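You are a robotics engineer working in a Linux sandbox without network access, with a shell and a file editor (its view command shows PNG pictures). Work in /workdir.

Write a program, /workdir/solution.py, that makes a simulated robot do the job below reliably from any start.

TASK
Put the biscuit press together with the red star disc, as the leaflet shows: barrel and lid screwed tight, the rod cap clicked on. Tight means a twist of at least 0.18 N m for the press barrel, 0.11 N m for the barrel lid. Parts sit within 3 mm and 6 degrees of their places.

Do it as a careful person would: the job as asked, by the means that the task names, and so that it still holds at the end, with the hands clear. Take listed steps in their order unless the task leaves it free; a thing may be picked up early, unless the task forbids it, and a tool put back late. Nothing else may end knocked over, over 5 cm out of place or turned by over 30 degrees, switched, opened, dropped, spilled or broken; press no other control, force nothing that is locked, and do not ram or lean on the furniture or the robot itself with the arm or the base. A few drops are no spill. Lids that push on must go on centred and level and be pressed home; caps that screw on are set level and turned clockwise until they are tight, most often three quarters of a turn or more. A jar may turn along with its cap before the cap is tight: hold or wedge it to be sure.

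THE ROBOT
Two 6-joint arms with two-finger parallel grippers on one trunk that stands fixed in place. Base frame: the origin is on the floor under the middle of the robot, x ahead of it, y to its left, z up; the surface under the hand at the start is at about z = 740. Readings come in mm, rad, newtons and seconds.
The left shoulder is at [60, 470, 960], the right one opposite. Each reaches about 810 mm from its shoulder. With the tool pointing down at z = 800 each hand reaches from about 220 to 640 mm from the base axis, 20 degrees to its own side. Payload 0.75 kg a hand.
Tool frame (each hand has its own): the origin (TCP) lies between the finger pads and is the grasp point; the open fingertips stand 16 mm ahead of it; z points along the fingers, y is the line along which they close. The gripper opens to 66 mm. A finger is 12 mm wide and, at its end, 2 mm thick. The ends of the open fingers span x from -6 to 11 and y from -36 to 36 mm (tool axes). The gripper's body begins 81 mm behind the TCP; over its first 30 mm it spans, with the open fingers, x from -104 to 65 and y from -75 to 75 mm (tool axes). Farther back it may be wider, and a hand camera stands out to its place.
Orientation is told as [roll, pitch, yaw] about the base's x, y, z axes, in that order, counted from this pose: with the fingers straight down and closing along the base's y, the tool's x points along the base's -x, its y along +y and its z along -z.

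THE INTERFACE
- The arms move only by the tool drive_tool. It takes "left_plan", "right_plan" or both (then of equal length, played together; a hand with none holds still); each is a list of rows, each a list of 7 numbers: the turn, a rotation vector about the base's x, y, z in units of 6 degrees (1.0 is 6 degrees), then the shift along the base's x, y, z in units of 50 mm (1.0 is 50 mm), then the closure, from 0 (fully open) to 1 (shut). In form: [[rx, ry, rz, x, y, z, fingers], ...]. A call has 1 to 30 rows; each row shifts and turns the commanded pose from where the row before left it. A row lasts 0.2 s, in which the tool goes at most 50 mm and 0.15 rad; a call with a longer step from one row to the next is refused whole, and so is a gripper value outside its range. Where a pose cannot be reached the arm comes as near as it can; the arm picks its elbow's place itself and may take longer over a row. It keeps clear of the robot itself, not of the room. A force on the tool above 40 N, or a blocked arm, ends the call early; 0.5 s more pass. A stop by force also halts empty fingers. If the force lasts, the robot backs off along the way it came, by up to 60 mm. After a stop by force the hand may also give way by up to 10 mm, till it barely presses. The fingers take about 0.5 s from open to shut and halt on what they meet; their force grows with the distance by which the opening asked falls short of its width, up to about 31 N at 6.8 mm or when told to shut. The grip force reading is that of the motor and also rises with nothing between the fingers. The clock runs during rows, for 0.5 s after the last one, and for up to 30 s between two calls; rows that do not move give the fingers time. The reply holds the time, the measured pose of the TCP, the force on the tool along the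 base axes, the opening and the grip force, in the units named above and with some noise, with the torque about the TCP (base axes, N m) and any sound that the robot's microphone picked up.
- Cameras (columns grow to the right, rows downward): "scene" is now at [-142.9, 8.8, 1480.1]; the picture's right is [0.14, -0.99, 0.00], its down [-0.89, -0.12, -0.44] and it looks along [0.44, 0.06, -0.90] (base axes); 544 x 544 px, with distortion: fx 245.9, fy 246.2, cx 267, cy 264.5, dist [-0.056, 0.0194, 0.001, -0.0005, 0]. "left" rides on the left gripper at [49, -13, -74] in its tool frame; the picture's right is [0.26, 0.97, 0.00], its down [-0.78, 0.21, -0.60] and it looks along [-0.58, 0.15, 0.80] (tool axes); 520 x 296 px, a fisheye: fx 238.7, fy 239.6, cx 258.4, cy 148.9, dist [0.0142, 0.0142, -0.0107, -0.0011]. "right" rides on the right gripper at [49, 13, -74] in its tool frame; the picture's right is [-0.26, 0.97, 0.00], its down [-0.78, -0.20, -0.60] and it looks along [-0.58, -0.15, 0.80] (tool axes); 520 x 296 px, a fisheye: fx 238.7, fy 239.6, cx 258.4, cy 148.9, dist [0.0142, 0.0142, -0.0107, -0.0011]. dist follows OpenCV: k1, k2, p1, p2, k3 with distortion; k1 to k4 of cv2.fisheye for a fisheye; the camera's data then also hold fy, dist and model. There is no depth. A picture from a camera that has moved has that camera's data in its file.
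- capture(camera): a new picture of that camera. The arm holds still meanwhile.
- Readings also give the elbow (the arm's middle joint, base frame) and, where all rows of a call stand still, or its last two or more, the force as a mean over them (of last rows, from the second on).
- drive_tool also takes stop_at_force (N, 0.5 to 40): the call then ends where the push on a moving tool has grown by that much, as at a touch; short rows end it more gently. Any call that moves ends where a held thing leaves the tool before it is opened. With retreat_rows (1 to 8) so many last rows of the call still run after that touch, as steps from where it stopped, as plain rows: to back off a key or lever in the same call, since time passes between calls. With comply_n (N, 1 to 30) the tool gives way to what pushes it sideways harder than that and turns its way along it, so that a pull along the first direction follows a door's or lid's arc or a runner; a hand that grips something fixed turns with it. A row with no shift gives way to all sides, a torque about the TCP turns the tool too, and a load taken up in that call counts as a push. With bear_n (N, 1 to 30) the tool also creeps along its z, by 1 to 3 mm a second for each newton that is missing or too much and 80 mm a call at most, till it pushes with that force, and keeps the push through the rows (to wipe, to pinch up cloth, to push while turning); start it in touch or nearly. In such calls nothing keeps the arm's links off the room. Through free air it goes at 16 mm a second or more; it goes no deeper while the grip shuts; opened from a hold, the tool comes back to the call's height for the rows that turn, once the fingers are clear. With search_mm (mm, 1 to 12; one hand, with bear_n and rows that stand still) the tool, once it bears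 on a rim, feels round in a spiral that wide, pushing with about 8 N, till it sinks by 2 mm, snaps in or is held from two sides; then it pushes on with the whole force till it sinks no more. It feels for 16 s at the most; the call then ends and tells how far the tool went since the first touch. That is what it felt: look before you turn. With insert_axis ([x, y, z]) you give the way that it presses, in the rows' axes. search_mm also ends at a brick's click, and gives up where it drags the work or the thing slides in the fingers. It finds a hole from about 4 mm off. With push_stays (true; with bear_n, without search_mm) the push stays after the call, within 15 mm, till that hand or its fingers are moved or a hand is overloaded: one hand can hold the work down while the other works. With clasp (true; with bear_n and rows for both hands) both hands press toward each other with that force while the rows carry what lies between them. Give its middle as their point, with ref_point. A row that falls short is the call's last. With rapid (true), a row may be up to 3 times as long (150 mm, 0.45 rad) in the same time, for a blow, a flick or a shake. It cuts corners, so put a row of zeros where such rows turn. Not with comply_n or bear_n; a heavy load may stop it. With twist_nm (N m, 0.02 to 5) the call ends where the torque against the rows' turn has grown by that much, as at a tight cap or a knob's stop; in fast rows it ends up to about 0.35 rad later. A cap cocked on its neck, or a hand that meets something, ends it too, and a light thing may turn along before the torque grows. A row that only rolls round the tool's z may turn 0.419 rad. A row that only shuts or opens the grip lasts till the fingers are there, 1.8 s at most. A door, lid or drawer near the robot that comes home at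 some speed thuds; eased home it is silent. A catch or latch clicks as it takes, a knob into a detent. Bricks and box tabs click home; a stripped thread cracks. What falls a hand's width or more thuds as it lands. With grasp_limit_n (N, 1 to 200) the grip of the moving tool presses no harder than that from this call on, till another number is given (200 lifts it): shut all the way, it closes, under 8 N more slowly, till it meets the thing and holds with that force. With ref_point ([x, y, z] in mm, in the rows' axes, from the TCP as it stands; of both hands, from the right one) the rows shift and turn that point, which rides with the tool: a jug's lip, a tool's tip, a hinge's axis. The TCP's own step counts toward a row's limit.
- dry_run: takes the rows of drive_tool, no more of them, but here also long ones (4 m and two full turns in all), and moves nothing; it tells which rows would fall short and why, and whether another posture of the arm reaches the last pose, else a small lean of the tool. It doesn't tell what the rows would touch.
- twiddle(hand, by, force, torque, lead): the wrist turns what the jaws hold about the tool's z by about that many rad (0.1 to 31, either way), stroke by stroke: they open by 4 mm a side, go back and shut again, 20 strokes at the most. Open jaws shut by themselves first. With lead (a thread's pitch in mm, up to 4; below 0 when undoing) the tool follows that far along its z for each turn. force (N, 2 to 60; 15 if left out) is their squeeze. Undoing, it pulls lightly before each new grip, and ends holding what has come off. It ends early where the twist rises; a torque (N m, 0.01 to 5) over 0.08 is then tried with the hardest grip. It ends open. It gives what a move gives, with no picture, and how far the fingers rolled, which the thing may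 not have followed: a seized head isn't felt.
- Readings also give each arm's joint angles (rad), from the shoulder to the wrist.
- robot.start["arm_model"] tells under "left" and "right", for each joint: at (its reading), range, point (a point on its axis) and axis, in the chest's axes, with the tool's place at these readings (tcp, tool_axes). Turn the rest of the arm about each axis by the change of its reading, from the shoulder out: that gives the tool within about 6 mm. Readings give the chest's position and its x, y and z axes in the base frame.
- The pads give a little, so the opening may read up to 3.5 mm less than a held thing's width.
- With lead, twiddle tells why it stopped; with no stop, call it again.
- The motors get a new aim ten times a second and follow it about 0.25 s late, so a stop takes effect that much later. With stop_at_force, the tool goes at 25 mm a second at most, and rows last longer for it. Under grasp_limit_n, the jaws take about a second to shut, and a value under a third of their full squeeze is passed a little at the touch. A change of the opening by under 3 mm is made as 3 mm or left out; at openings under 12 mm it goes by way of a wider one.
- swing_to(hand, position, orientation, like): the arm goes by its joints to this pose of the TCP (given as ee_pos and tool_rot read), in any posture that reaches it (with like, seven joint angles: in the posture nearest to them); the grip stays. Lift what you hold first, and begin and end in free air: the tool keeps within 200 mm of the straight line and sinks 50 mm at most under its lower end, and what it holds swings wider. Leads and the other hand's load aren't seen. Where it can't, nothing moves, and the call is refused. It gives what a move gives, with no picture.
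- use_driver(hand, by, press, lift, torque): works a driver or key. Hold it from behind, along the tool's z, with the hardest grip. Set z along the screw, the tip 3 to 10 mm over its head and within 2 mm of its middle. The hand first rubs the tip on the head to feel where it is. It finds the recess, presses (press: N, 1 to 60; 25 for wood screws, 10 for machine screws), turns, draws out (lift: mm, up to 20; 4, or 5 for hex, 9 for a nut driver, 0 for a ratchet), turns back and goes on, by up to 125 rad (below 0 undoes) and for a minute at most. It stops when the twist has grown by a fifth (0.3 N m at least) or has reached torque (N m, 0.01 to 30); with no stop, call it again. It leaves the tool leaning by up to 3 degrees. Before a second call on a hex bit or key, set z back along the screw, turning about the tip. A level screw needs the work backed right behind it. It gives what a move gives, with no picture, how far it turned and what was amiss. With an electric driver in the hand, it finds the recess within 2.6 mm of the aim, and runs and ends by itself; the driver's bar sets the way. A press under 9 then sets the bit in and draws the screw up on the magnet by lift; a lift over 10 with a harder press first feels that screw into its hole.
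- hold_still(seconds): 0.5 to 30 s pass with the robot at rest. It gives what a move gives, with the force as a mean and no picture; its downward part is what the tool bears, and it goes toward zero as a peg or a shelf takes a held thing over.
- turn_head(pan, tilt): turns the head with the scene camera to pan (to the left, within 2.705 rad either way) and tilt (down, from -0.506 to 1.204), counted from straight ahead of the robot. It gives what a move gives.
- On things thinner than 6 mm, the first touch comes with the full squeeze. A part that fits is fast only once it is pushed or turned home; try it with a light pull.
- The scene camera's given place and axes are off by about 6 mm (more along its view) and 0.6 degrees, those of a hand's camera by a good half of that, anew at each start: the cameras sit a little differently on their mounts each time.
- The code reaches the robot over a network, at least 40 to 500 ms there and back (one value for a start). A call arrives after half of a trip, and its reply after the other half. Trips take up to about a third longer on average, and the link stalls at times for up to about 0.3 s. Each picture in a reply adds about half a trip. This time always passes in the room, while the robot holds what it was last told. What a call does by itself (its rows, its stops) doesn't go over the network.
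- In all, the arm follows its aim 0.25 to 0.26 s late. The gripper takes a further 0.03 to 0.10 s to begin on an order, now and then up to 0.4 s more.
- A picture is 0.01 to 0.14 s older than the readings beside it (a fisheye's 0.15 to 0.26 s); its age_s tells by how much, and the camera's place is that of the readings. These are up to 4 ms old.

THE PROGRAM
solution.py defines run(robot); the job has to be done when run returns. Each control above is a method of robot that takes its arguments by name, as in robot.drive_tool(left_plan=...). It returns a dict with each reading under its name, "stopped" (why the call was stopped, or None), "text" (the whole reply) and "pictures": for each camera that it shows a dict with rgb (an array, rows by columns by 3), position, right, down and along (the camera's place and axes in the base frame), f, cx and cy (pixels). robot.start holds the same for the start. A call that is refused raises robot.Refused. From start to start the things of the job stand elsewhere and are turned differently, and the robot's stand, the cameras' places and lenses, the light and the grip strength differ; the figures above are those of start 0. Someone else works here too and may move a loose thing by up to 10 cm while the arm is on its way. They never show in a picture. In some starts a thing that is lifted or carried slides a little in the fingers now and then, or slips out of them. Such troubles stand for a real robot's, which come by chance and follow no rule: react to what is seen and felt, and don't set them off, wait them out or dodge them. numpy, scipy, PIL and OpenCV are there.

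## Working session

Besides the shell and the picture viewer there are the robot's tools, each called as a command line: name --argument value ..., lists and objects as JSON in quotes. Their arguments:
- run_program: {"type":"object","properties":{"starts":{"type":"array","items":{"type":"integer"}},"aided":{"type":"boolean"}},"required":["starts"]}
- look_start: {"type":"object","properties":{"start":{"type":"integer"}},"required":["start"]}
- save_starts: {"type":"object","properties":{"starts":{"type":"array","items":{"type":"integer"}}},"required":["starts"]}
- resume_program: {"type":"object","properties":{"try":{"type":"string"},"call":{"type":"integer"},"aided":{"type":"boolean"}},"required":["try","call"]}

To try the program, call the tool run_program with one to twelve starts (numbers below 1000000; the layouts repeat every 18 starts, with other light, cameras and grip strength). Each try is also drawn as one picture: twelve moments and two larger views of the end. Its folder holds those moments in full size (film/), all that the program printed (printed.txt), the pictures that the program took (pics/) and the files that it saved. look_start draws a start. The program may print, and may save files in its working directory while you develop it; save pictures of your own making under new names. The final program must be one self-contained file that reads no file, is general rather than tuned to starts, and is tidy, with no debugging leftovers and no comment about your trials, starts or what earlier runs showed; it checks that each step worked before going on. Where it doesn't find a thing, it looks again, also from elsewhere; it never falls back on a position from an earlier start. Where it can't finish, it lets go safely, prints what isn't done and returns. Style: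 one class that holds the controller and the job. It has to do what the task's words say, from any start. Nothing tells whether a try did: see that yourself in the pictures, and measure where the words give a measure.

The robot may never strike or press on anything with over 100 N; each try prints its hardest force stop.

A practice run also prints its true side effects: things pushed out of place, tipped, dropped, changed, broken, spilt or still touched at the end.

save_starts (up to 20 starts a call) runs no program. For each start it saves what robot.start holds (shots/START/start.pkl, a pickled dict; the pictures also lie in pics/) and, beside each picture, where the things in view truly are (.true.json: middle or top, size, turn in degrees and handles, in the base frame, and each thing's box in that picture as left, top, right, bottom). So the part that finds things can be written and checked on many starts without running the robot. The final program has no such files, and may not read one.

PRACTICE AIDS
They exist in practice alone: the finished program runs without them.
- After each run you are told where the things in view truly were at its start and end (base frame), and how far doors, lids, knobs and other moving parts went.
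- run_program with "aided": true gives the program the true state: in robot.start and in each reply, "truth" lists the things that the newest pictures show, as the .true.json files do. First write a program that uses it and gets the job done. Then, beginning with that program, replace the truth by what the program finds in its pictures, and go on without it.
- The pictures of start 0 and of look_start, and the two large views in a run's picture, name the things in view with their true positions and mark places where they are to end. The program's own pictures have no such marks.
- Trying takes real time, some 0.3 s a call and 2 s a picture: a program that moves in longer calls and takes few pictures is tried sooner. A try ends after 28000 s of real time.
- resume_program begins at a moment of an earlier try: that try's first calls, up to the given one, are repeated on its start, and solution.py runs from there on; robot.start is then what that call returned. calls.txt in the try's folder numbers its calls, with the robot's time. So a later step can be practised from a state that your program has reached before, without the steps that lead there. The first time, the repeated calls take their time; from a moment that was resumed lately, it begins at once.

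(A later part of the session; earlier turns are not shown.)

View /workdir/v/a.png

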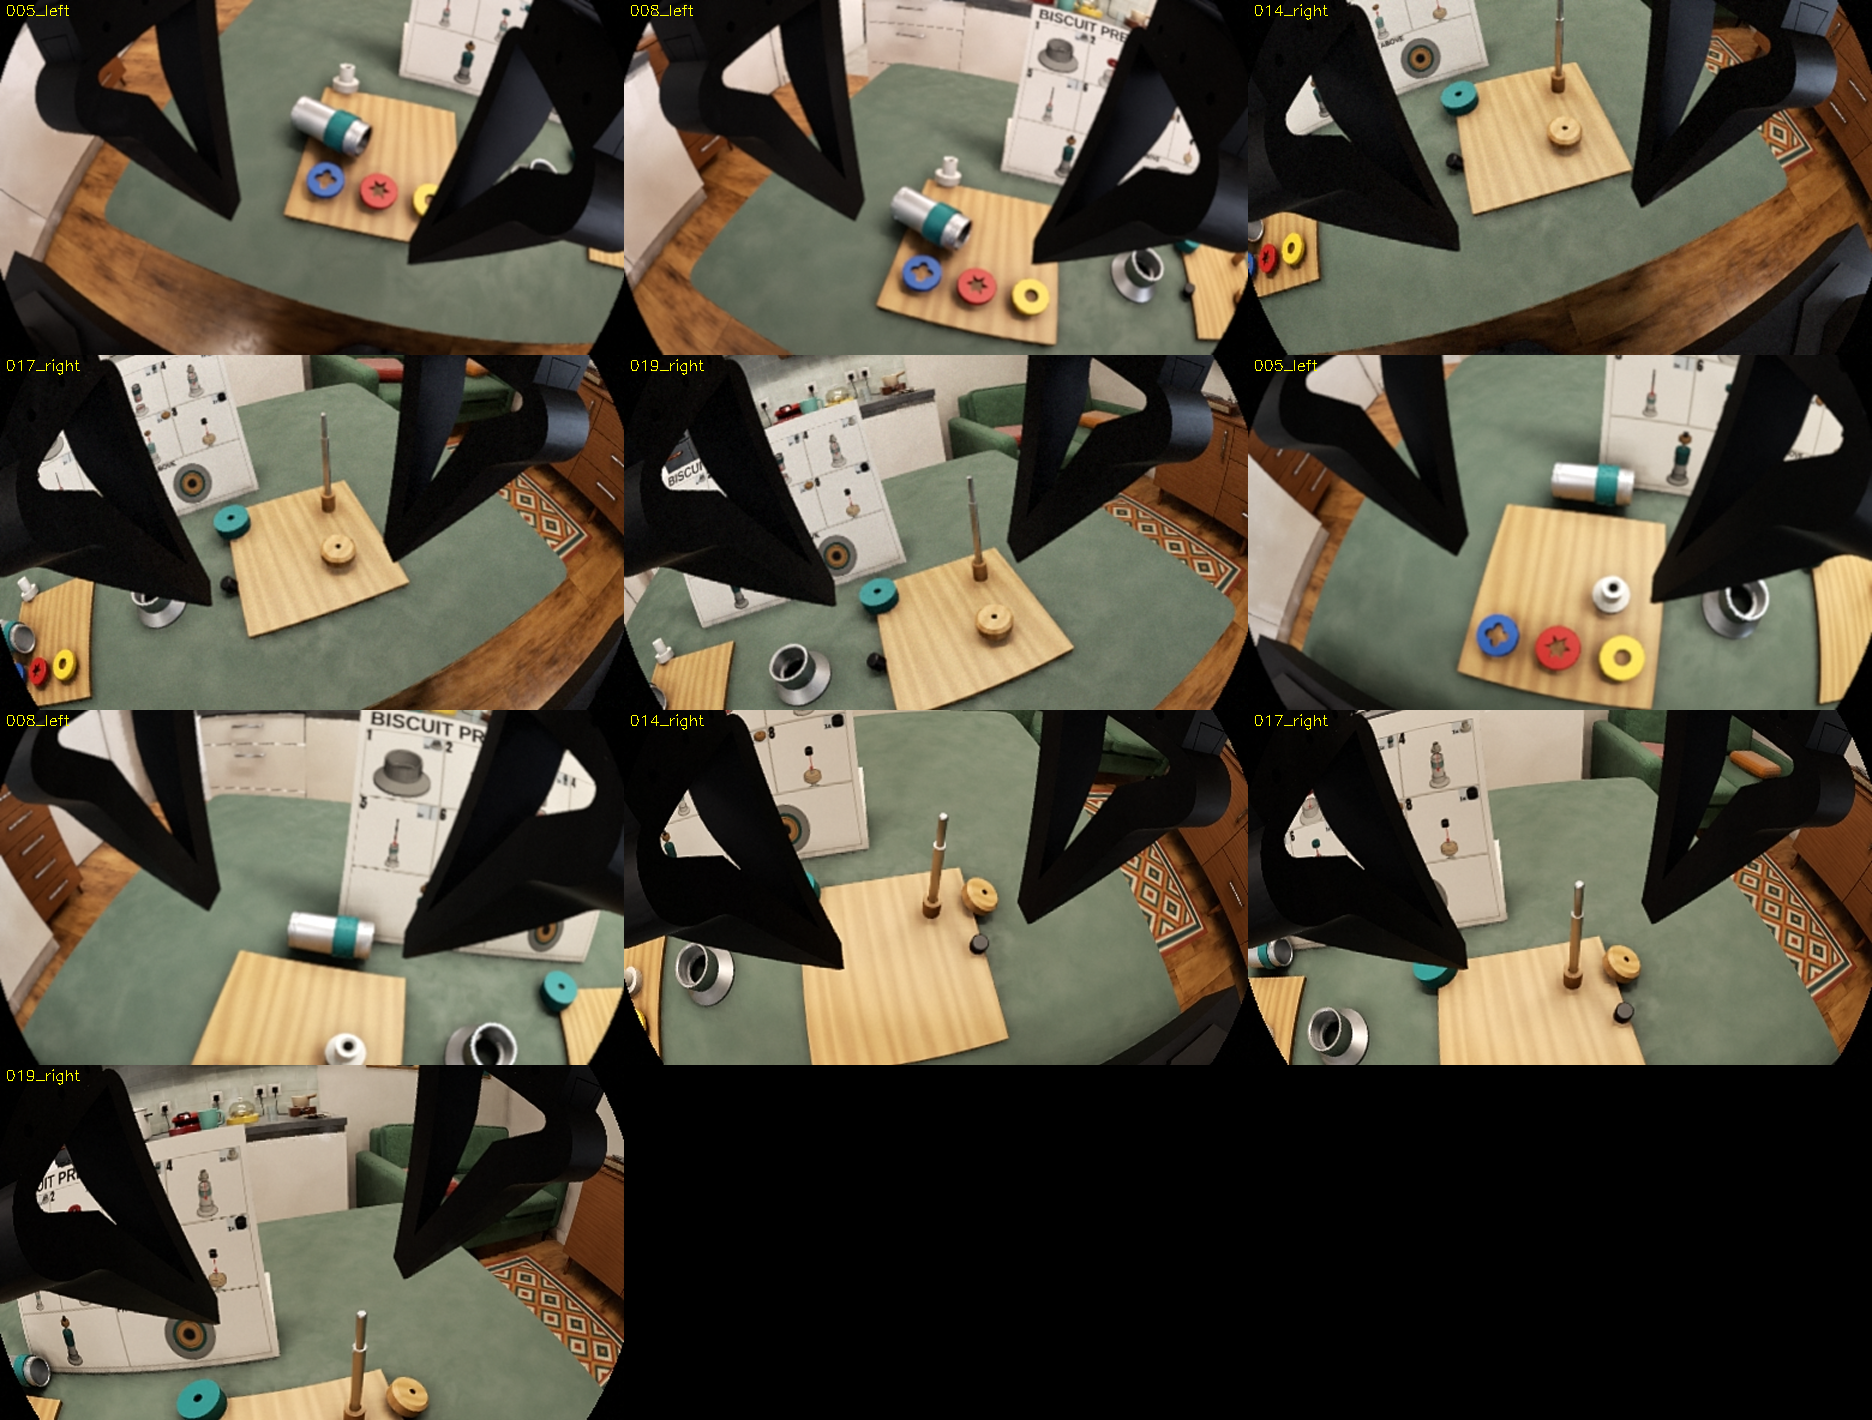

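```bash
cd /workdir; ls; cat src/a_head.py src/b_shapes.py
```

```text
__pycache__
base.py
cam11.pkl
crops.py
dv.py
e1.py
e2.py
fing.py
fing2.py
fit0.py
kin2.py
mk.sh
mont.py
obs11.pkl
old
pics
runs
shots
solution.py
src
start0
t1.py
t2.py
t3.py
t4.py
t5.py
tab.py
v
vis0.py
"""Assembles the biscuit press with two soft-jointed arms and their hand cameras."""
from types import SimpleNamespace as Record

import cv2
import numpy as np
from scipy.spatial import ConvexHull
from scipy.spatial.transform import Rotation

HANDS = ("left", "right")
OTHER = {"left": "right", "right": "left"}
UP = np.array([0.0, 0.0, 1.0])
DEG = np.pi / 180
TABLE_Z = 740.0
BOARD_Z = 748.0
OPEN = 66.0

# Arm geometry (mm, rad). Joints: waist, shoulder, elbow, forearm roll, wrist pitch, wrist roll.
UPPER_ARM, FOREARM, HAND_LENGTH, UPPER_ARM_RISE = 305.84, 300.0, 199.74, 1.3748
JOINT_LOW = np.array([-3.054, -1.815, 0.035, -3.054, -1.832, -3.054])
JOINT_HIGH = np.array([3.054, 1.221, 3.106, 3.054, 2.199, 3.054])
ZERO_ERROR = np.array([0.9, 0.9, 1.1, 2.5, 2.5, 2.5]) * DEG
JOINT_DRIFT = np.array([0.08, 0.2, 0.2, 0.3, 0.3, 0.2]) * DEG
SAG = np.array([0.0, -0.015, -0.008, 0.0, 0.001, 0.0])
TOOL_DOWN = np.diag([-1.0, 1.0, -1.0])
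LEAST_SCORE = 0.28
END_TO_TOOL = np.array([[0.0, 0.0, 1.0], [0.0, 1.0, 0.0], [-1.0, 0.0, 0.0]])


def unit(v):
    v = np.asarray(v, float)
    return v / (np.linalg.norm(v, axis=-1, keepdims=True) + 1e-12)


def turn(vector):
    return Rotation.from_rotvec(vector).as_matrix()


def turn_vector(matrix):
    return Rotation.from_matrix(matrix).as_rotvec()


def pose(rotation=np.eye(3), position=(0.0, 0.0, 0.0)):
    """Homogeneous transforms; both arguments may be stacks."""
    shape = np.broadcast_shapes(np.shape(rotation)[:-2], np.shape(position)[:-1])
    result = np.zeros(shape + (4, 4))
    result[..., :3, :3], result[..., :3, 3], result[..., 3, 3] = rotation, position, 1.0
    return result


def shift(x=0.0, y=0.0, z=0.0):
    return pose(position=(x, y, z))


def nudge(delta):
    """The transform of a small shift and turn, given as six numbers."""
    return pose(turn(delta[3:]), delta[:3])


def difference(a, b):
    """The six numbers that nudge pose a onto pose b."""
    gap = inverse(a) @ b
    return np.r_[gap[:3, 3], turn_vector(gap[:3, :3])]


def with_noise(information, covariance):
    """The information that is left of a measurement once noise is added to it."""
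    return np.linalg.solve(np.eye(len(covariance)) + information @ covariance, information)


def inverse(transform):
    back = np.swapaxes(transform[..., :3, :3], -1, -2)
    return pose(back, -(back @ transform[..., :3, 3:])[..., 0])


def carry(transform, points):
    return points @ np.swapaxes(transform[..., :3, :3], -1, -2) + transform[..., None, :3, 3]


def adjoint(transform):
    rotation = transform[:3, :3]
    lever = np.cross(transform[:3, 3], rotation.T).T
    return np.block([[rotation, lever], [np.zeros((3, 3)), rotation]])


def align(a, b):
    """The shortest rotation that takes direction a to direction b."""
    normal = np.cross(a, b)
    if np.linalg.norm(normal) < 1e-9:
        normal = np.cross(a, [0.6, 0.8, 0.0]) * 1e-9
    return turn(unit(normal * 1e9) * np.arctan2(np.linalg.norm(normal), np.dot(a, b)))


def angle(a, b):
    return np.arccos(np.clip((unit(a) * unit(b)).sum(-1), -1, 1))


def links(shoulder, q):
    """Elbow, wrist, tool pose and forearm axes for a stack of joint vectors."""
    q = np.asarray(q)
    upper = Rotation.from_euler("ZY", np.stack([q[..., 0], q[..., 1] - UPPER_ARM_RISE], -1))
    fore = Rotation.from_euler("ZY", np.stack([q[..., 0], q[..., 1] + q[..., 2] - np.pi / 2], -1))
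    end = (fore * Rotation.from_euler("XYX", q[..., 3:])).as_matrix()
    fore = fore.as_matrix()
    elbow = shoulder + UPPER_ARM * upper.as_matrix()[..., 0]
    wrist = elbow + FOREARM * fore[..., 0]
    return elbow, wrist, pose(end @ END_TO_TOOL, wrist + HAND_LENGTH * end[..., 0]), fore


def forward(shoulder, q):
    return links(shoulder, q)[2]


def joint_twists(shoulder, q):
    """6 x 6: the tool's twist about the base origin for a turn of each joint."""
    elbow, wrist, tool, fore = links(shoulder, q)
    pitch = turn(fore[:, 0] * q[3]) @ fore[:, 1]
    axes = np.array([UP, fore[:, 1], fore[:, 1], fore[:, 0], pitch, tool[:3, 2]])
    points = np.array([shoulder, shoulder, elbow, wrist, wrist, wrist])
    return np.vstack([np.cross(points, axes).T, axes.T])


def solve_arm(shoulder, tool):
    """Both wrist postures (..., 2, 6) for a stack of tool poses; the elbow is up."""
    arm = tool[..., :3, 3] - HAND_LENGTH * tool[..., :3, 2] - shoulder
    span = np.clip(np.linalg.norm(arm, axis=-1), 20, UPPER_ARM + FOREARM - 0.01)
    rise = np.arctan2(arm[..., 2], np.hypot(arm[..., 0], arm[..., 1]))
    upper = rise + np.arccos((span**2 + UPPER_ARM**2 - FOREARM**2) / (2 * span * UPPER_ARM))
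    lower = rise - np.arccos((span**2 + FOREARM**2 - UPPER_ARM**2) / (2 * span * FOREARM))
    waist = np.arctan2(arm[..., 1], arm[..., 0])
    fore = Rotation.from_euler("ZY", np.stack([waist, -lower], -1).reshape(-1, 2)).as_matrix()
    fore = fore.reshape(waist.shape + (3, 3))
    m = np.swapaxes(fore, -1, -2) @ tool[..., :3, :3] @ END_TO_TOOL.T
    big = [waist, UPPER_ARM_RISE - upper, np.pi / 2 - UPPER_ARM_RISE + upper - lower]
    postures = [big + [np.arctan2(s * m[..., 1, 0], -s * m[..., 2, 0]),
                       s * np.arccos(np.clip(m[..., 0, 0], -1, 1)),
                       np.arctan2(s * m[..., 0, 1], s * m[..., 0, 2])] for s in (1, -1)]
    return np.stack([np.stack(p, -1) for p in postures], -2)


def dead_band(shoulder, q):
    """How far each joint's aim must lead it before friction lets it move."""
    elbow, wrist, tool, _ = links(shoulder, q)
    masses = 0.6 * elbow + 0.75 * wrist + 0.7 * (tool[..., :3, 3] - 110 * tool[..., :3, 2])
    load = 9.81e-3 * np.linalg.norm((masses - 2.05 * shoulder)[..., :2], axis=-1)
    band = np.zeros(np.shape(q)) + [2.0, 6.0, 10.0, 4.0, 6.0, 2.0]
    band[..., 1] += 2.1 * load
    return band * 1e-3


# The hand in its own frame. A finger's y counts from half the opening.
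FINGER = np.array([(-1.3, 0, 16.5), (8.4, 0, 16.5), (-1.3, 2, 16.5), (8.4, 2, 16.5),
                   (-28, 7, -58), (27, 7, -58), (-28, 29, -58), (27, 33, -56),
                   (-25, 7, -74), (25, 7, -74), (-25, 28, -74), (25, 28, -74)], float)
FINGER_EDGES = np.array([[(8.14, 1.93, 17.5), (16.81, 19.76, -25)],
                         [(-1.17, 0.15, 15), (-21.67, 5.79, -42)]])
HAND_BOXES = np.array([[(-25, -76, -105), (25, 76, -72)], [(25, -24, -90), (66, 24, -68)],
                       [(-118, -24, -152), (-25, 24, -95)], [(-42, -42, -245), (42, 42, -105)]], float)
PAD_X = 3.0
CAMERA_MOUNTS = {
    hand: pose(Rotation.from_matrix(np.array([[-0.2558 * s, 0.9667, 0.0], [-0.7758, -0.2052 * s, -0.5967],
                                              [-0.5768, -0.1527 * s, 0.8025]]).T).as_matrix(),
               (48.56, 12.85 * s, -74.0))
    for hand, s in zip(HANDS, (-1, 1))}

# All parts are turned shapes: (radius, height, whether the corner shows as an edge), anticlockwise.
PROFILES = {name: np.array(corners, float) for name, corners in {
    "ring": [(19, 0, 0), (42, 0, 1), (42, 2.5, 1), (27.5, 16.5, 1), (27.5, 40, 1), (24.5, 40, 1),
             (24.5, 18.2, 1), (19, 15.7, 1)],
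    "disc": [(0, 0, 0), (22.2, 0, 0), (23, 0.8, 1), (23, 7.2, 0), (22.4, 8, 1), (0, 8, 0)],
    "barrel": [(20.7, 0, 1), (23.2, 0, 1), (23.2, 54.6, 1), (25.5, 54.6, 1), (25.5, 81.8, 1),
               (23.2, 81.8, 1), (23.2, 100, 1), (20.7, 100, 1)],
    "piston": [(0, 0, 0), (20, 0, 1), (20, 13, 1), (11, 13, 1), (11, 38, 1), (7.7, 38, 1), (5, 35.4, 1),
               (5, 10, 0), (0, 10, 0)],
    "rod": [(0, 0, 0), (5, 0, 1), (5, 125.5, 1), (3.3, 125.5, 1), (3.3, 159, 1), (0, 159, 0)],
    "socket": [(5.5, 0, 0), (11, 0, 1), (11, 30, 1), (5.5, 30, 0)],
    "lid": [(24.5, 0, 1), (27.5, 0, 1), (27.5, 20, 1), (5.4, 20, 1), (5.4, 16, 0), (24.5, 16, 0)],
    "grip": [(3.6, 0, 1), (19, 0, 1), (23, 4, 1), (23, 20, 1), (19, 24, 1), (3.6, 24, 1)],
    "cap": [(3.6, 0, 0), (10, 0, 1), (10, 15, 1), (9, 16, 1), (0, 16, 0), (0, 10, 0), (3.6, 10, 0)],
}.items()}
RADIUS = {name: profile[:, 0].max() for name, profile in PROFILES.items()}
HEIGHT = {name: profile[:, 1].max() for name, profile in PROFILES.items()}


def box_corners(box):
    return np.array([(x, y, z) for x in box[:, 0] for y in box[:, 1] for z in box[:, 2]])


def hand_pieces(width):
    """The corners of the convex pieces of a hand, the two fingers first."""
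    finger = FINGER + (0, width / 2, 0)
    return [finger, finger * (1, -1, 1)] + [box_corners(box) for box in HAND_BOXES]


def outline(profile, eye, spacing):
    """Points, tangents and outward normals along a part's rims and contours as seen from eye."""
    corners = profile[:, :2]
    sides = np.roll(corners, -1, axis=0) - corners
    facing = unit(sides[:, ::-1] * (1, -1))
    rows = []
    for i, (r, z, shows) in enumerate(profile):
        if shows:
            around = np.linspace(0, 2 * np.pi, max(12, int(2 * np.pi * r / spacing)), endpoint=False)
            normal = unit(facing[i] + facing[i - 1])
            rows += [(a, r, z, 0, 0, 1, *normal) for a in around]
        if sides[i, 1] > 1 and r > 0:
            cosine = (r - facing[i, 1] / facing[i, 0] * (eye[2] - z)) / (np.hypot(*eye[:2]) + 1e-6)
            if abs(cosine) < 1:
                count = max(1, int(sides[i, 1] / spacing))
                along = corners[i] + sides[i] * ((np.arange(count) + 0.5) / count)[:, None]
                for a in np.arctan2(eye[1], eye[0]) + np.arccos(cosine) * np.array([-1, 1]):
                    rows += [(a, *point, *unit(sides[i]), 0, *facing[i]) for point in along]
    a, r, z, dr, dz, da, nr, nz = np.array(rows).T[..., None]
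    out, side = np.hstack([np.cos(a), np.sin(a), 0 * a]), np.hstack([-np.sin(a), np.cos(a), 0 * a])
    return r * out + z * UP, dr * out + dz * UP + da * side, nr * out + nz * UP


def behind_part(profile, points, eye):
    """Which points (in the part's frame) the part hides from eye."""
    ray = (eye - points)[:, None]
    corners = profile[:, :2]
    sides = np.roll(corners, -1, axis=0) - corners
    climb = np.where(np.abs(ray[..., 2]) < 1e-3, 1e-3, ray[..., 2])
    first, rate = (corners[:, 1] - points[:, 2:]) / climb, sides[:, 1] / climb
    start = points[:, None, :2] + first[..., None] * ray[..., :2]
    step = rate[..., None] * ray[..., :2]
    a = (step**2).sum(-1) - sides[:, 0]**2 + 1e-12
    b = (start * step).sum(-1) - corners[:, 0] * sides[:, 0]
    square = b * b - a * ((start**2).sum(-1) - corners[:, 0]**2)
    along = (np.sqrt(np.abs(square)) * np.array([-1, 1])[:, None, None] - b) / a
    distance = first + along * rate
    return ((square > 0) & (along > 0) & (along < 1) & (distance > 0) & (distance < 1)).any((0, 2))


def behind_piece(corners, points, eye, margin):
    """Which points a convex piece, grown by margin, hides from eye."""
    planes = ConvexHull(corners).equations
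    height = points @ planes[:, :3].T + planes[:, 3] - margin
    rate = (eye - points) @ planes[:, :3].T + 1e-12
    enter = np.where(rate < 0, -height / rate, 0).max(1, initial=0)
    return enter < np.where(rate > 0, -height / rate, 1).min(1, initial=1)


def project(picture, points):
    """Pixels of points given in the camera's frame."""
    x, y, z = np.moveaxis(points, -1, 0)
    k = picture.dist
    if picture.model == "fisheye":
        r = np.hypot(x, y) + 1e-9
        off = np.arctan2(r, z)
        scale = off * np.polyval([*k[::-1], 1], off * off) / r
        u, v = x * scale, y * scale
    else:
        x, y = x / z, y / z
        r2 = x * x + y * y
        scale = np.polyval([k[4], k[1], k[0], 1], r2)
        u = x * scale + 2 * k[2] * x * y + k[3] * (r2 + 2 * x * x)
        v = y * scale + k[2] * (r2 + 2 * y * y) + 2 * k[3] * x * y
    return np.stack([u * picture.f + picture.cx, v * picture.fy + picture.cy], -1)


def sample(image, pixels, border=cv2.BORDER_REPLICATE):
    pixels = pixels.astype(np.float32)
    return cv2.remap(image, pixels[..., 0], pixels[..., 1], cv2.INTER_CUBIC, borderMode=border)


def in_picture(picture, pixels):
    size = np.array(picture.rgb.shape[1::-1])
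    inside = ((pixels > 3) & (pixels < size - 4)).all(-1)
    return inside & (np.linalg.norm(pixels - (picture.cx, picture.cy), axis=-1) < 255)


def develop(shot):
    """A picture with its given pose, a smoothed copy and coarse and fine edge maps for 12 directions."""
    picture = Record(**shot)
    axes = Rotation.from_matrix(np.array([shot["right"], shot["down"], shot["along"]]).T)
    picture.given = pose(axes.as_matrix(), shot["position"])
    picture.smooth = cv2.GaussianBlur(shot["rgb"].astype(np.float32), (0, 0), 0.7)
    toned = 20 * np.sqrt(picture.smooth + 8)
    dx, dy = cv2.Sobel(toned, -1, 1, 0) / 8, cv2.Sobel(toned, -1, 0, 1) / 8
    xx, xy, yy = (dx * dx).sum(2), (dx * dy).sum(2), (dy * dy).sum(2)
    way = 0.5 * np.arctan2(2 * xy, xx - yy)
    power = 0.5 * (xx + yy + np.hypot(xx - yy, 2 * xy))
    rows, columns = np.indices(power.shape, dtype=np.float32)
    edges = power / (power + 49)
    for side in (-1, 1):
        edges *= power >= cv2.remap(power, columns + side * np.cos(way), rows + side * np.sin(way), 1)
    layers = [edges * np.exp(-(np.sin(way - k * np.pi / 12) / 0.28)**2 / 2) for k in range(12)]
    picture.maps = [np.array([np.minimum(cv2.GaussianBlur(layer, (0, 0), blur) * 2.5 * blur, 1)
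                              for layer in layers]) for blur in (2.2, 1.0)]
    return picture


def edge_candidates(picture, pixels, normals, reach):
    """Offsets and weights of the colour steps found along each normal."""
    steps = np.arange(-reach - 1, reach + 1.01, 0.25)
    line = pixels[:, None] + normals[:, None] * steps[:, None]
    across = normals[:, None, ::-1] * (1, -1)
    colours = sum(sample(picture.smooth, line + side * across) for side in (-1, 0, 1)) / 3
    slope = np.linalg.norm(colours[:, 4:] - colours[:, :-4], axis=2)
    before, here, after = slope[:, :-2], slope[:, 1:-1], slope[:, 2:]
    peak = (here > before) & (here >= after)
    offsets = steps[3:-3] + 0.125 * peak * (before - after) / np.minimum(before + after - 2 * here, -1e-6)
    return offsets, peak * here**2 / (here**2 + 12**2)


def skin(profile, spacing=7.0):
    """Points all over a part's surface."""
    corners = profile[:, :2]
    rings = np.vstack([np.linspace(a, b, int(np.linalg.norm(b - a) / spacing) + 1, endpoint=False)
                       for a, b in zip(corners, np.roll(corners, -1, axis=0))])
    return np.array([(r * np.cos(a), r * np.sin(a), z) for r, z in rings
                     for a in np.linspace(0, 2 * np.pi, int(2 * np.pi * r / spacing) + 1, endpoint=False)])


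def drum(radius, height):
    """The corners of an eight-sided prism about the z axis."""
    around = np.arange(8) * np.pi / 4
    return np.array([(radius * np.cos(a), radius * np.sin(a), z) for a in around for z in (0, height)])


def grasp_pose(spin, lean, height, depth):
    """Tool poses in a part's frame: the pads meet its axis at `height`, `depth` ahead of the TCP."""
    spin, lean = np.broadcast_arrays(spin, lean)
    rotation = turn(spin[..., None] * UP) @ TOOL_DOWN @ turn(lean[..., None] * (0, 1, 0))
    return pose(rotation, height * UP) @ shift(-PAD_X, 0, -depth)


SKINS = {name: skin(profile) for name, profile in PROFILES.items()}
SPINS = np.arange(0, 360, 15) * DEG
LEANS = (0, -12, 12, -24, 24, -36, 36)

# How each part is held: where on its axis, how far ahead of the TCP, and how far it is lifted.
HOLDS = {name: Record(radius=radius, play=play, height=height, depth=depth, standoff=standoff, lift=lift, leans=leans)
         for name, (radius, play, height, depth, standoff, lift, leans) in {
             "ring": (27.5, 3, 32, 6, 24, 25, LEANS + (-48, 48)),
             "disc": (23, 3, 6, 14.5, 12, 25, (0, -8, 8)),
             "barrel": (25.5, 4, 64, 7, 40, 35, (-60, 60, -50, 50, -72, 72, -85, 85)),
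             "piston": (11, 3, 31, 9, 22, 30, LEANS),
             "rod": (5, 3, 112, 6, 30, 45, LEANS),
             "lid": (27.5, 3, 14, 9, 20, 25, LEANS),
             "grip": (23, 3, 14, 9, 24, 25, LEANS),
             "cap": (10, 3, 10, 11, 18, 25, LEANS),
         }.items()}


class Setback(Exception):
    pass
```

```bash
cd /workdir; cat src/c_est.py
```

```text
class PressAssembler:
    """The controller and the job.

    A Kalman filter holds the joints' zero errors, the cameras' mounts and the pose of every part.
    It is fed by fitting the parts' outlines to the edges in the hand cameras' pictures.
    """

    def __init__(self, robot):
        self.robot = robot
        self.random = np.random.default_rng(1)
        self.covariance = np.zeros((0, 0))
        self.arms, self.bodies = {}, {}
        self.fixtures = []
        for hand, side in zip(HANDS, (-1, 1)):
            start = robot.start
            self.arms[hand] = Record(
                shoulder=np.add(start["arm_model"][hand]["point"][1], start["chest position"]),
                signs=np.array([side, 1, 1, side, 1, side]), q=None, aim=None, bias=SAG.copy(),
                closure=0.0, error=np.zeros(12), at=self.add_states(np.r_[ZERO_ERROR, JOINT_DRIFT]))
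            self.put(hand + " camera", hand, CAMERA_MOUNTS[hand], [3.5] * 3 + [0.3 * DEG] * 3)
        self.read(robot.start)
        for arm in self.arms.values():
            arm.aim = arm.q

    # ---- Estimation

    def add_states(self, spread):
        first = len(self.covariance)
        self.covariance = np.pad(self.covariance, (0, len(spread)))
        self.covariance[first:, first:] = np.diag(np.square(spread))
        return slice(first, first + len(spread))

    def put(self, name, parent, local, spread):
        """Forgets what was known of a body and sets it at a pose in its parent's frame."""
        at = self.bodies[name].at if name in self.bodies else self.add_states(np.zeros(6))
        self.covariance[at] = self.covariance[:, at] = 0
        self.bodies[name] = Record(parent=parent, local=local, at=at)
        self.loosen(name, spread)

    def loosen(self, name, spread):
        at = self.bodies[name].at
        self.covariance[at, at] += np.diag(np.square(spread))

    def frame(self, name):
        """A frame's pose in the base frame, and its twist for a change of each state."""
        twists = np.zeros((6, len(self.covariance)))
        if name is None:
            return np.eye(4), twists
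        if name in HANDS:
            arm = self.arms[name]
            q = arm.q + arm.error[:6] + arm.error[6:]
            twists[:, arm.at] = np.tile(joint_twists(arm.shoulder, q), 2)
            return forward(arm.shoulder, q), twists
        body = self.bodies[name]
        parent, twists = self.frame(body.parent)
        twists[:, body.at] += adjoint(parent @ body.local)
        return parent @ body.local, twists

    def where(self, name):
        return self.frame(name)[0]

    def relative(self, name, reference):
        """A body's pose seen from another frame, and how each state shifts and turns it."""
        (body, body_twists), (origin, origin_twists) = self.frame(name), self.frame(reference)
        return inverse(origin) @ body, adjoint(inverse(body)) @ (body_twists - origin_twists)

    def attach(self, name, parent):
        """Lets a body ride on another frame from now on."""
        body = self.bodies[name]
        body.local, sensitivity = self.relative(name, parent)
        change = np.eye(len(self.covariance))
        change[body.at] = sensitivity
        self.covariance = change @ self.covariance @ change.T
        body.parent = parent

    def correct(self, name, reference, measured, information):
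        """Fuses a measurement of a body's pose in a reference frame."""
        total = np.zeros(len(self.covariance))
        for _ in range(3):
            expected, sensitivity = self.relative(name, reference)
            spread = self.covariance @ sensitivity.T
            gain = spread @ np.linalg.solve(np.eye(6) + information @ sensitivity @ spread, information)
            step = gain @ (difference(expected, measured) + sensitivity @ total) - total
            total += step
            for arm in self.arms.values():
                arm.error += step[arm.at]
            for body in self.bodies.values():
                body.local = body.local @ nudge(step[body.at])
        self.covariance -= gain @ spread.T
        self.covariance = (self.covariance + self.covariance.T) / 2

    def read(self, reply):
        """Takes in a reply's readings; the finer tool pose sharpens the coarse joint angles."""
        self.reply = reply
        for hand, arm in self.arms.items():
            q = np.delete(reply[hand + "_joint angles"], 2) * arm.signs
            tool = pose(Rotation.from_euler("xyz", reply[hand + "_tool_rot"]).as_matrix() @ TOOL_DOWN,
                        reply[hand + "_ee_pos"])
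            q = self.refine_joints(hand, q, tool)
            if arm.q is not None:
                keep = np.ones(len(self.covariance))
                keep[arm.at][6:] = np.exp(-max(np.abs(q - arm.q).max() - 0.003, 0) / 1.2)
                arm.error *= keep[arm.at]
                self.covariance *= np.outer(keep, keep)
                self.covariance[arm.at, arm.at][6:, 6:] += np.diag(JOINT_DRIFT**2 * (1 - keep[arm.at][6:]**2))
            arm.q, arm.width = q, reply[hand + "_width"]

    def refine_joints(self, hand, q, tool):
        shoulder = self.arms[hand].shoulder
        near = forward(shoulder, q)
        weights = np.array([1, 1, 1, 250, 250, 250])
        rates = weights[:, None] * (adjoint(inverse(near)) @ joint_twists(shoulder, q))
        gap = weights * difference(near, tool)
        return q + np.linalg.solve(rates.T @ rates + 2e3 * np.eye(6), rates.T @ gap)

    # ---- Vision

    def take_picture(self, hand, shot=None):
        picture = develop(shot or self.robot.capture(camera=hand)["pictures"][hand])
        arm = self.arms[hand]
        arm.q = self.refine_joints(hand, arm.q, picture.given @ inverse(CAMERA_MOUNTS[hand]))
        picture.hand, picture.camera = hand, hand + " camera"
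        return picture

    def blockers(self, name, reference, hand=None):
        """The parts and the hands' pieces that may hide a part, in a reference frame."""
        origin = inverse(self.where(reference))
        parts = [(PROFILES[other], inverse(origin @ self.where(other)))
                 for other in self.bodies if other in PROFILES and other != name]
        pieces = []
        for side, arm in self.arms.items():
            own = hand_pieces(arm.width)[:2 if side == hand else None]
            pieces += [(carry(origin @ self.where(side), corners), 1.2 if side == hand else 2.5)
                       for corners in own]
        return parts, pieces

    def model_edges(self, picture, name, seen, blockers):
        """The visible edge points of a body at pose `seen`: pixels, normals and pixel rates."""
        if name in HANDS:
            ends = FINGER_EDGES + (0, self.arms[name].width / 2, 0)
            ends = np.concatenate([ends, ends * (1, -1, 1)])
            points = np.linspace(ends[:, 0], ends[:, 1], 40)[1:-1].reshape(-1, 3)
            tangents = np.tile(unit(ends[:, 1] - ends[:, 0]), (38, 1))
        else:
            eye = inverse(seen)[:3, 3]
            distance = np.linalg.norm(eye - UP * HEIGHT[name] / 2)
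            points, tangents, outward = outline(PROFILES[name], eye, 2 * distance / picture.f)
            clear = ~behind_part(PROFILES[name], points + 0.2 * outward, eye)
            points, tangents = points[clear], tangents[clear]
            lifted = carry(seen, points + 0.3 * outward[clear])
            hidden = np.zeros(len(points), bool)
            for profile, into in blockers[0]:
                hidden |= behind_part(profile, carry(into, lifted), into[:3, 3])
            for corners, margin in blockers[1]:
                hidden |= behind_piece(corners, lifted, np.zeros(3), margin)
            points, tangents = points[~hidden], tangents[~hidden]
        pixels = project(picture, carry(seen, points))
        inside = in_picture(picture, pixels)
        points, tangents, pixels = points[inside], tangents[inside], pixels[inside]
        rates = np.stack([project(picture, carry(seen, points + 0.05 * axis)) - pixels
                          for axis in np.eye(3)], -1) / 0.05
        normals = unit((rates @ tangents[..., None])[..., 0])[:, ::-1] * (-1, 1)
        return pixels, normals, np.concatenate([rates, np.cross(points[:, None], rates)], -1)

    def search(self, picture, edges, covariance):
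        """The few likely pose changes that lay the model's edges best on the picture's."""
        some = self.random.permutation(len(edges[0]))[:150]
        pixels, normals, rates = (values[some] for values in edges)
        variances, axes = np.linalg.eigh(covariance)
        basis = axes * np.sqrt(np.maximum(variances, 0))
        rates = rates @ basis
        across = (normals[..., None] * rates).sum(1)
        local = np.linalg.cholesky(np.linalg.inv(across.T @ across / len(across) + 2 * np.eye(6)))
        layer = np.round(np.arctan2(normals[:, 1], normals[:, 0]) * 12 / np.pi).astype(int) % 12

        def merit(trials, level):
            maps = picture.maps[level]
            u, v = (np.clip(pixels[:, i] + trials @ rates[:, i].T + 0.5, 0, maps.shape[2 - i] - 1).astype(int)
                    for i in (0, 1))
            return maps[layer, v, u].mean(-1) - 0.004 * (trials**2).sum(-1)

        trials = 1.1 * self.random.normal(size=(4000, 6))
        trials[0] = 0
        trials = trials[np.argsort(-merit(trials, 0))[:30]]
        for level, size in ((0, 1.2), (0, 0.8), (0, 0.6), (1, 0.6), (1, 0.4), (1, 0.3)):
            near = trials[:, None] + size * self.random.normal(size=(len(trials), 30, 6)) @ local.T
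            near[:, 0] = trials
            merits = merit(near, level)
            trials = near[np.arange(len(near)), merits.argmax(1)]
        chosen = []
        for trial in trials[np.argsort(-merits.max(1))]:
            if all(np.abs(across @ (trial - other)).max() > 1.5 for other in chosen):
                chosen.append(trial)
        return [basis @ trial for trial in chosen[:3]]

    def match(self, picture, name, expected, covariance):
        """Fits a body to the picture near its expected pose; None if too little of it can show."""
        blockers = self.blockers(name, picture.camera, picture.hand)
        edges = self.model_edges(picture, name, expected, blockers)
        if len(edges[0]) < 15:
            return None
        prior = np.linalg.inv(covariance)
        fits = []
        for change in self.search(picture, edges, covariance):
            seen = expected @ nudge(change)
            for reach in (3, 2, 2):
                pixels, normals, rates = self.model_edges(picture, name, seen, blockers)
                if len(pixels) < 15:
                    break
                rates = (normals[..., None] * rates).sum(1)
                offsets, weights = edge_candidates(picture, pixels, normals, reach)
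                pull, step = prior @ difference(seen, expected), np.zeros(6)
                for noise in np.geomspace(reach / 2.5, 0.5, 6):
                    votes = weights * np.exp(-((offsets - (rates @ step)[:, None]) / noise)**2 / 2)
                    trust = (votes.sum(1) + 0.15) * noise**2
                    information = (rates.T * votes.sum(1) / trust) @ rates
                    step = np.linalg.solve(information + prior,
                                           rates.T @ ((votes * offsets).sum(1) / trust) + pull)
                seen = seen @ nudge(step)
            else:
                away = difference(expected, seen)
                score = votes.max(1).sum() / (len(votes) + 8)
                fits.append(Record(pose=seen, information=information, score=score, count=len(votes),
                                   merit=score - 0.004 * away @ prior @ away))
        return max(fits, key=lambda fit: fit.merit, default=None)

    def calibrate_mount(self, picture):
        """Finds the camera's place on its hand from the open fingers' edges."""
        expected, sensitivity = self.relative(picture.hand, picture.camera)
        floor = np.diag([0.25] * 3 + [0.2 * DEG] * 3)**2
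        fit = self.match(picture, picture.hand, expected, sensitivity @ self.covariance @ sensitivity.T + floor)
        if fit and fit.score > 0.5:
            self.correct(picture.hand, picture.camera, fit.pose, with_noise(fit.information, floor))
        return fit

    def observe(self, picture, name, slack=1.0):
        """Updates a part from a picture. False if it should show but doesn't, None if it can't show."""
        expected, sensitivity = self.relative(name, picture.camera)
        known = sensitivity @ self.covariance @ sensitivity.T
        middle = adjoint(shift(z=HEIGHT[name] / 2))
        stray = slack**2 * middle @ np.diag([1.5] * 3 + [2 * DEG] * 2 + [1e-3])**2 @ middle.T
        fit = self.match(picture, name, expected, known + stray)
        self.last_fit = fit
        if fit is None:
            return None
        if fit.score < LEAST_SCORE:
            return False if fit.count > 60 else None
        sight = carry(inverse(fit.pose), np.zeros((1, 3)))[0] - UP * HEIGHT[name] / 2
        pixel = np.linalg.norm(sight) / picture.f
        noise = np.diag([0.15 * pixel] * 3 + [0.004 + 0.4 * pixel / max(RADIUS[name], HEIGHT[name] / 2)] * 3)**2
        noise[:3, :3] += np.outer(sight, sight) * (0.003 + 0.2 * pixel / max(RADIUS[name], 10))**2
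        information = with_noise(fit.information, middle @ noise @ middle.T)
        away = difference(expected, fit.pose)
        fit.surprise = away @ with_noise(information, known) @ away
        if fit.surprise > 25:
            at = self.bodies[name].at
            self.covariance[at, at] += stray * min(fit.surprise / 50, 4)
        self.correct(name, picture.camera, fit.pose, information)
        return True
```

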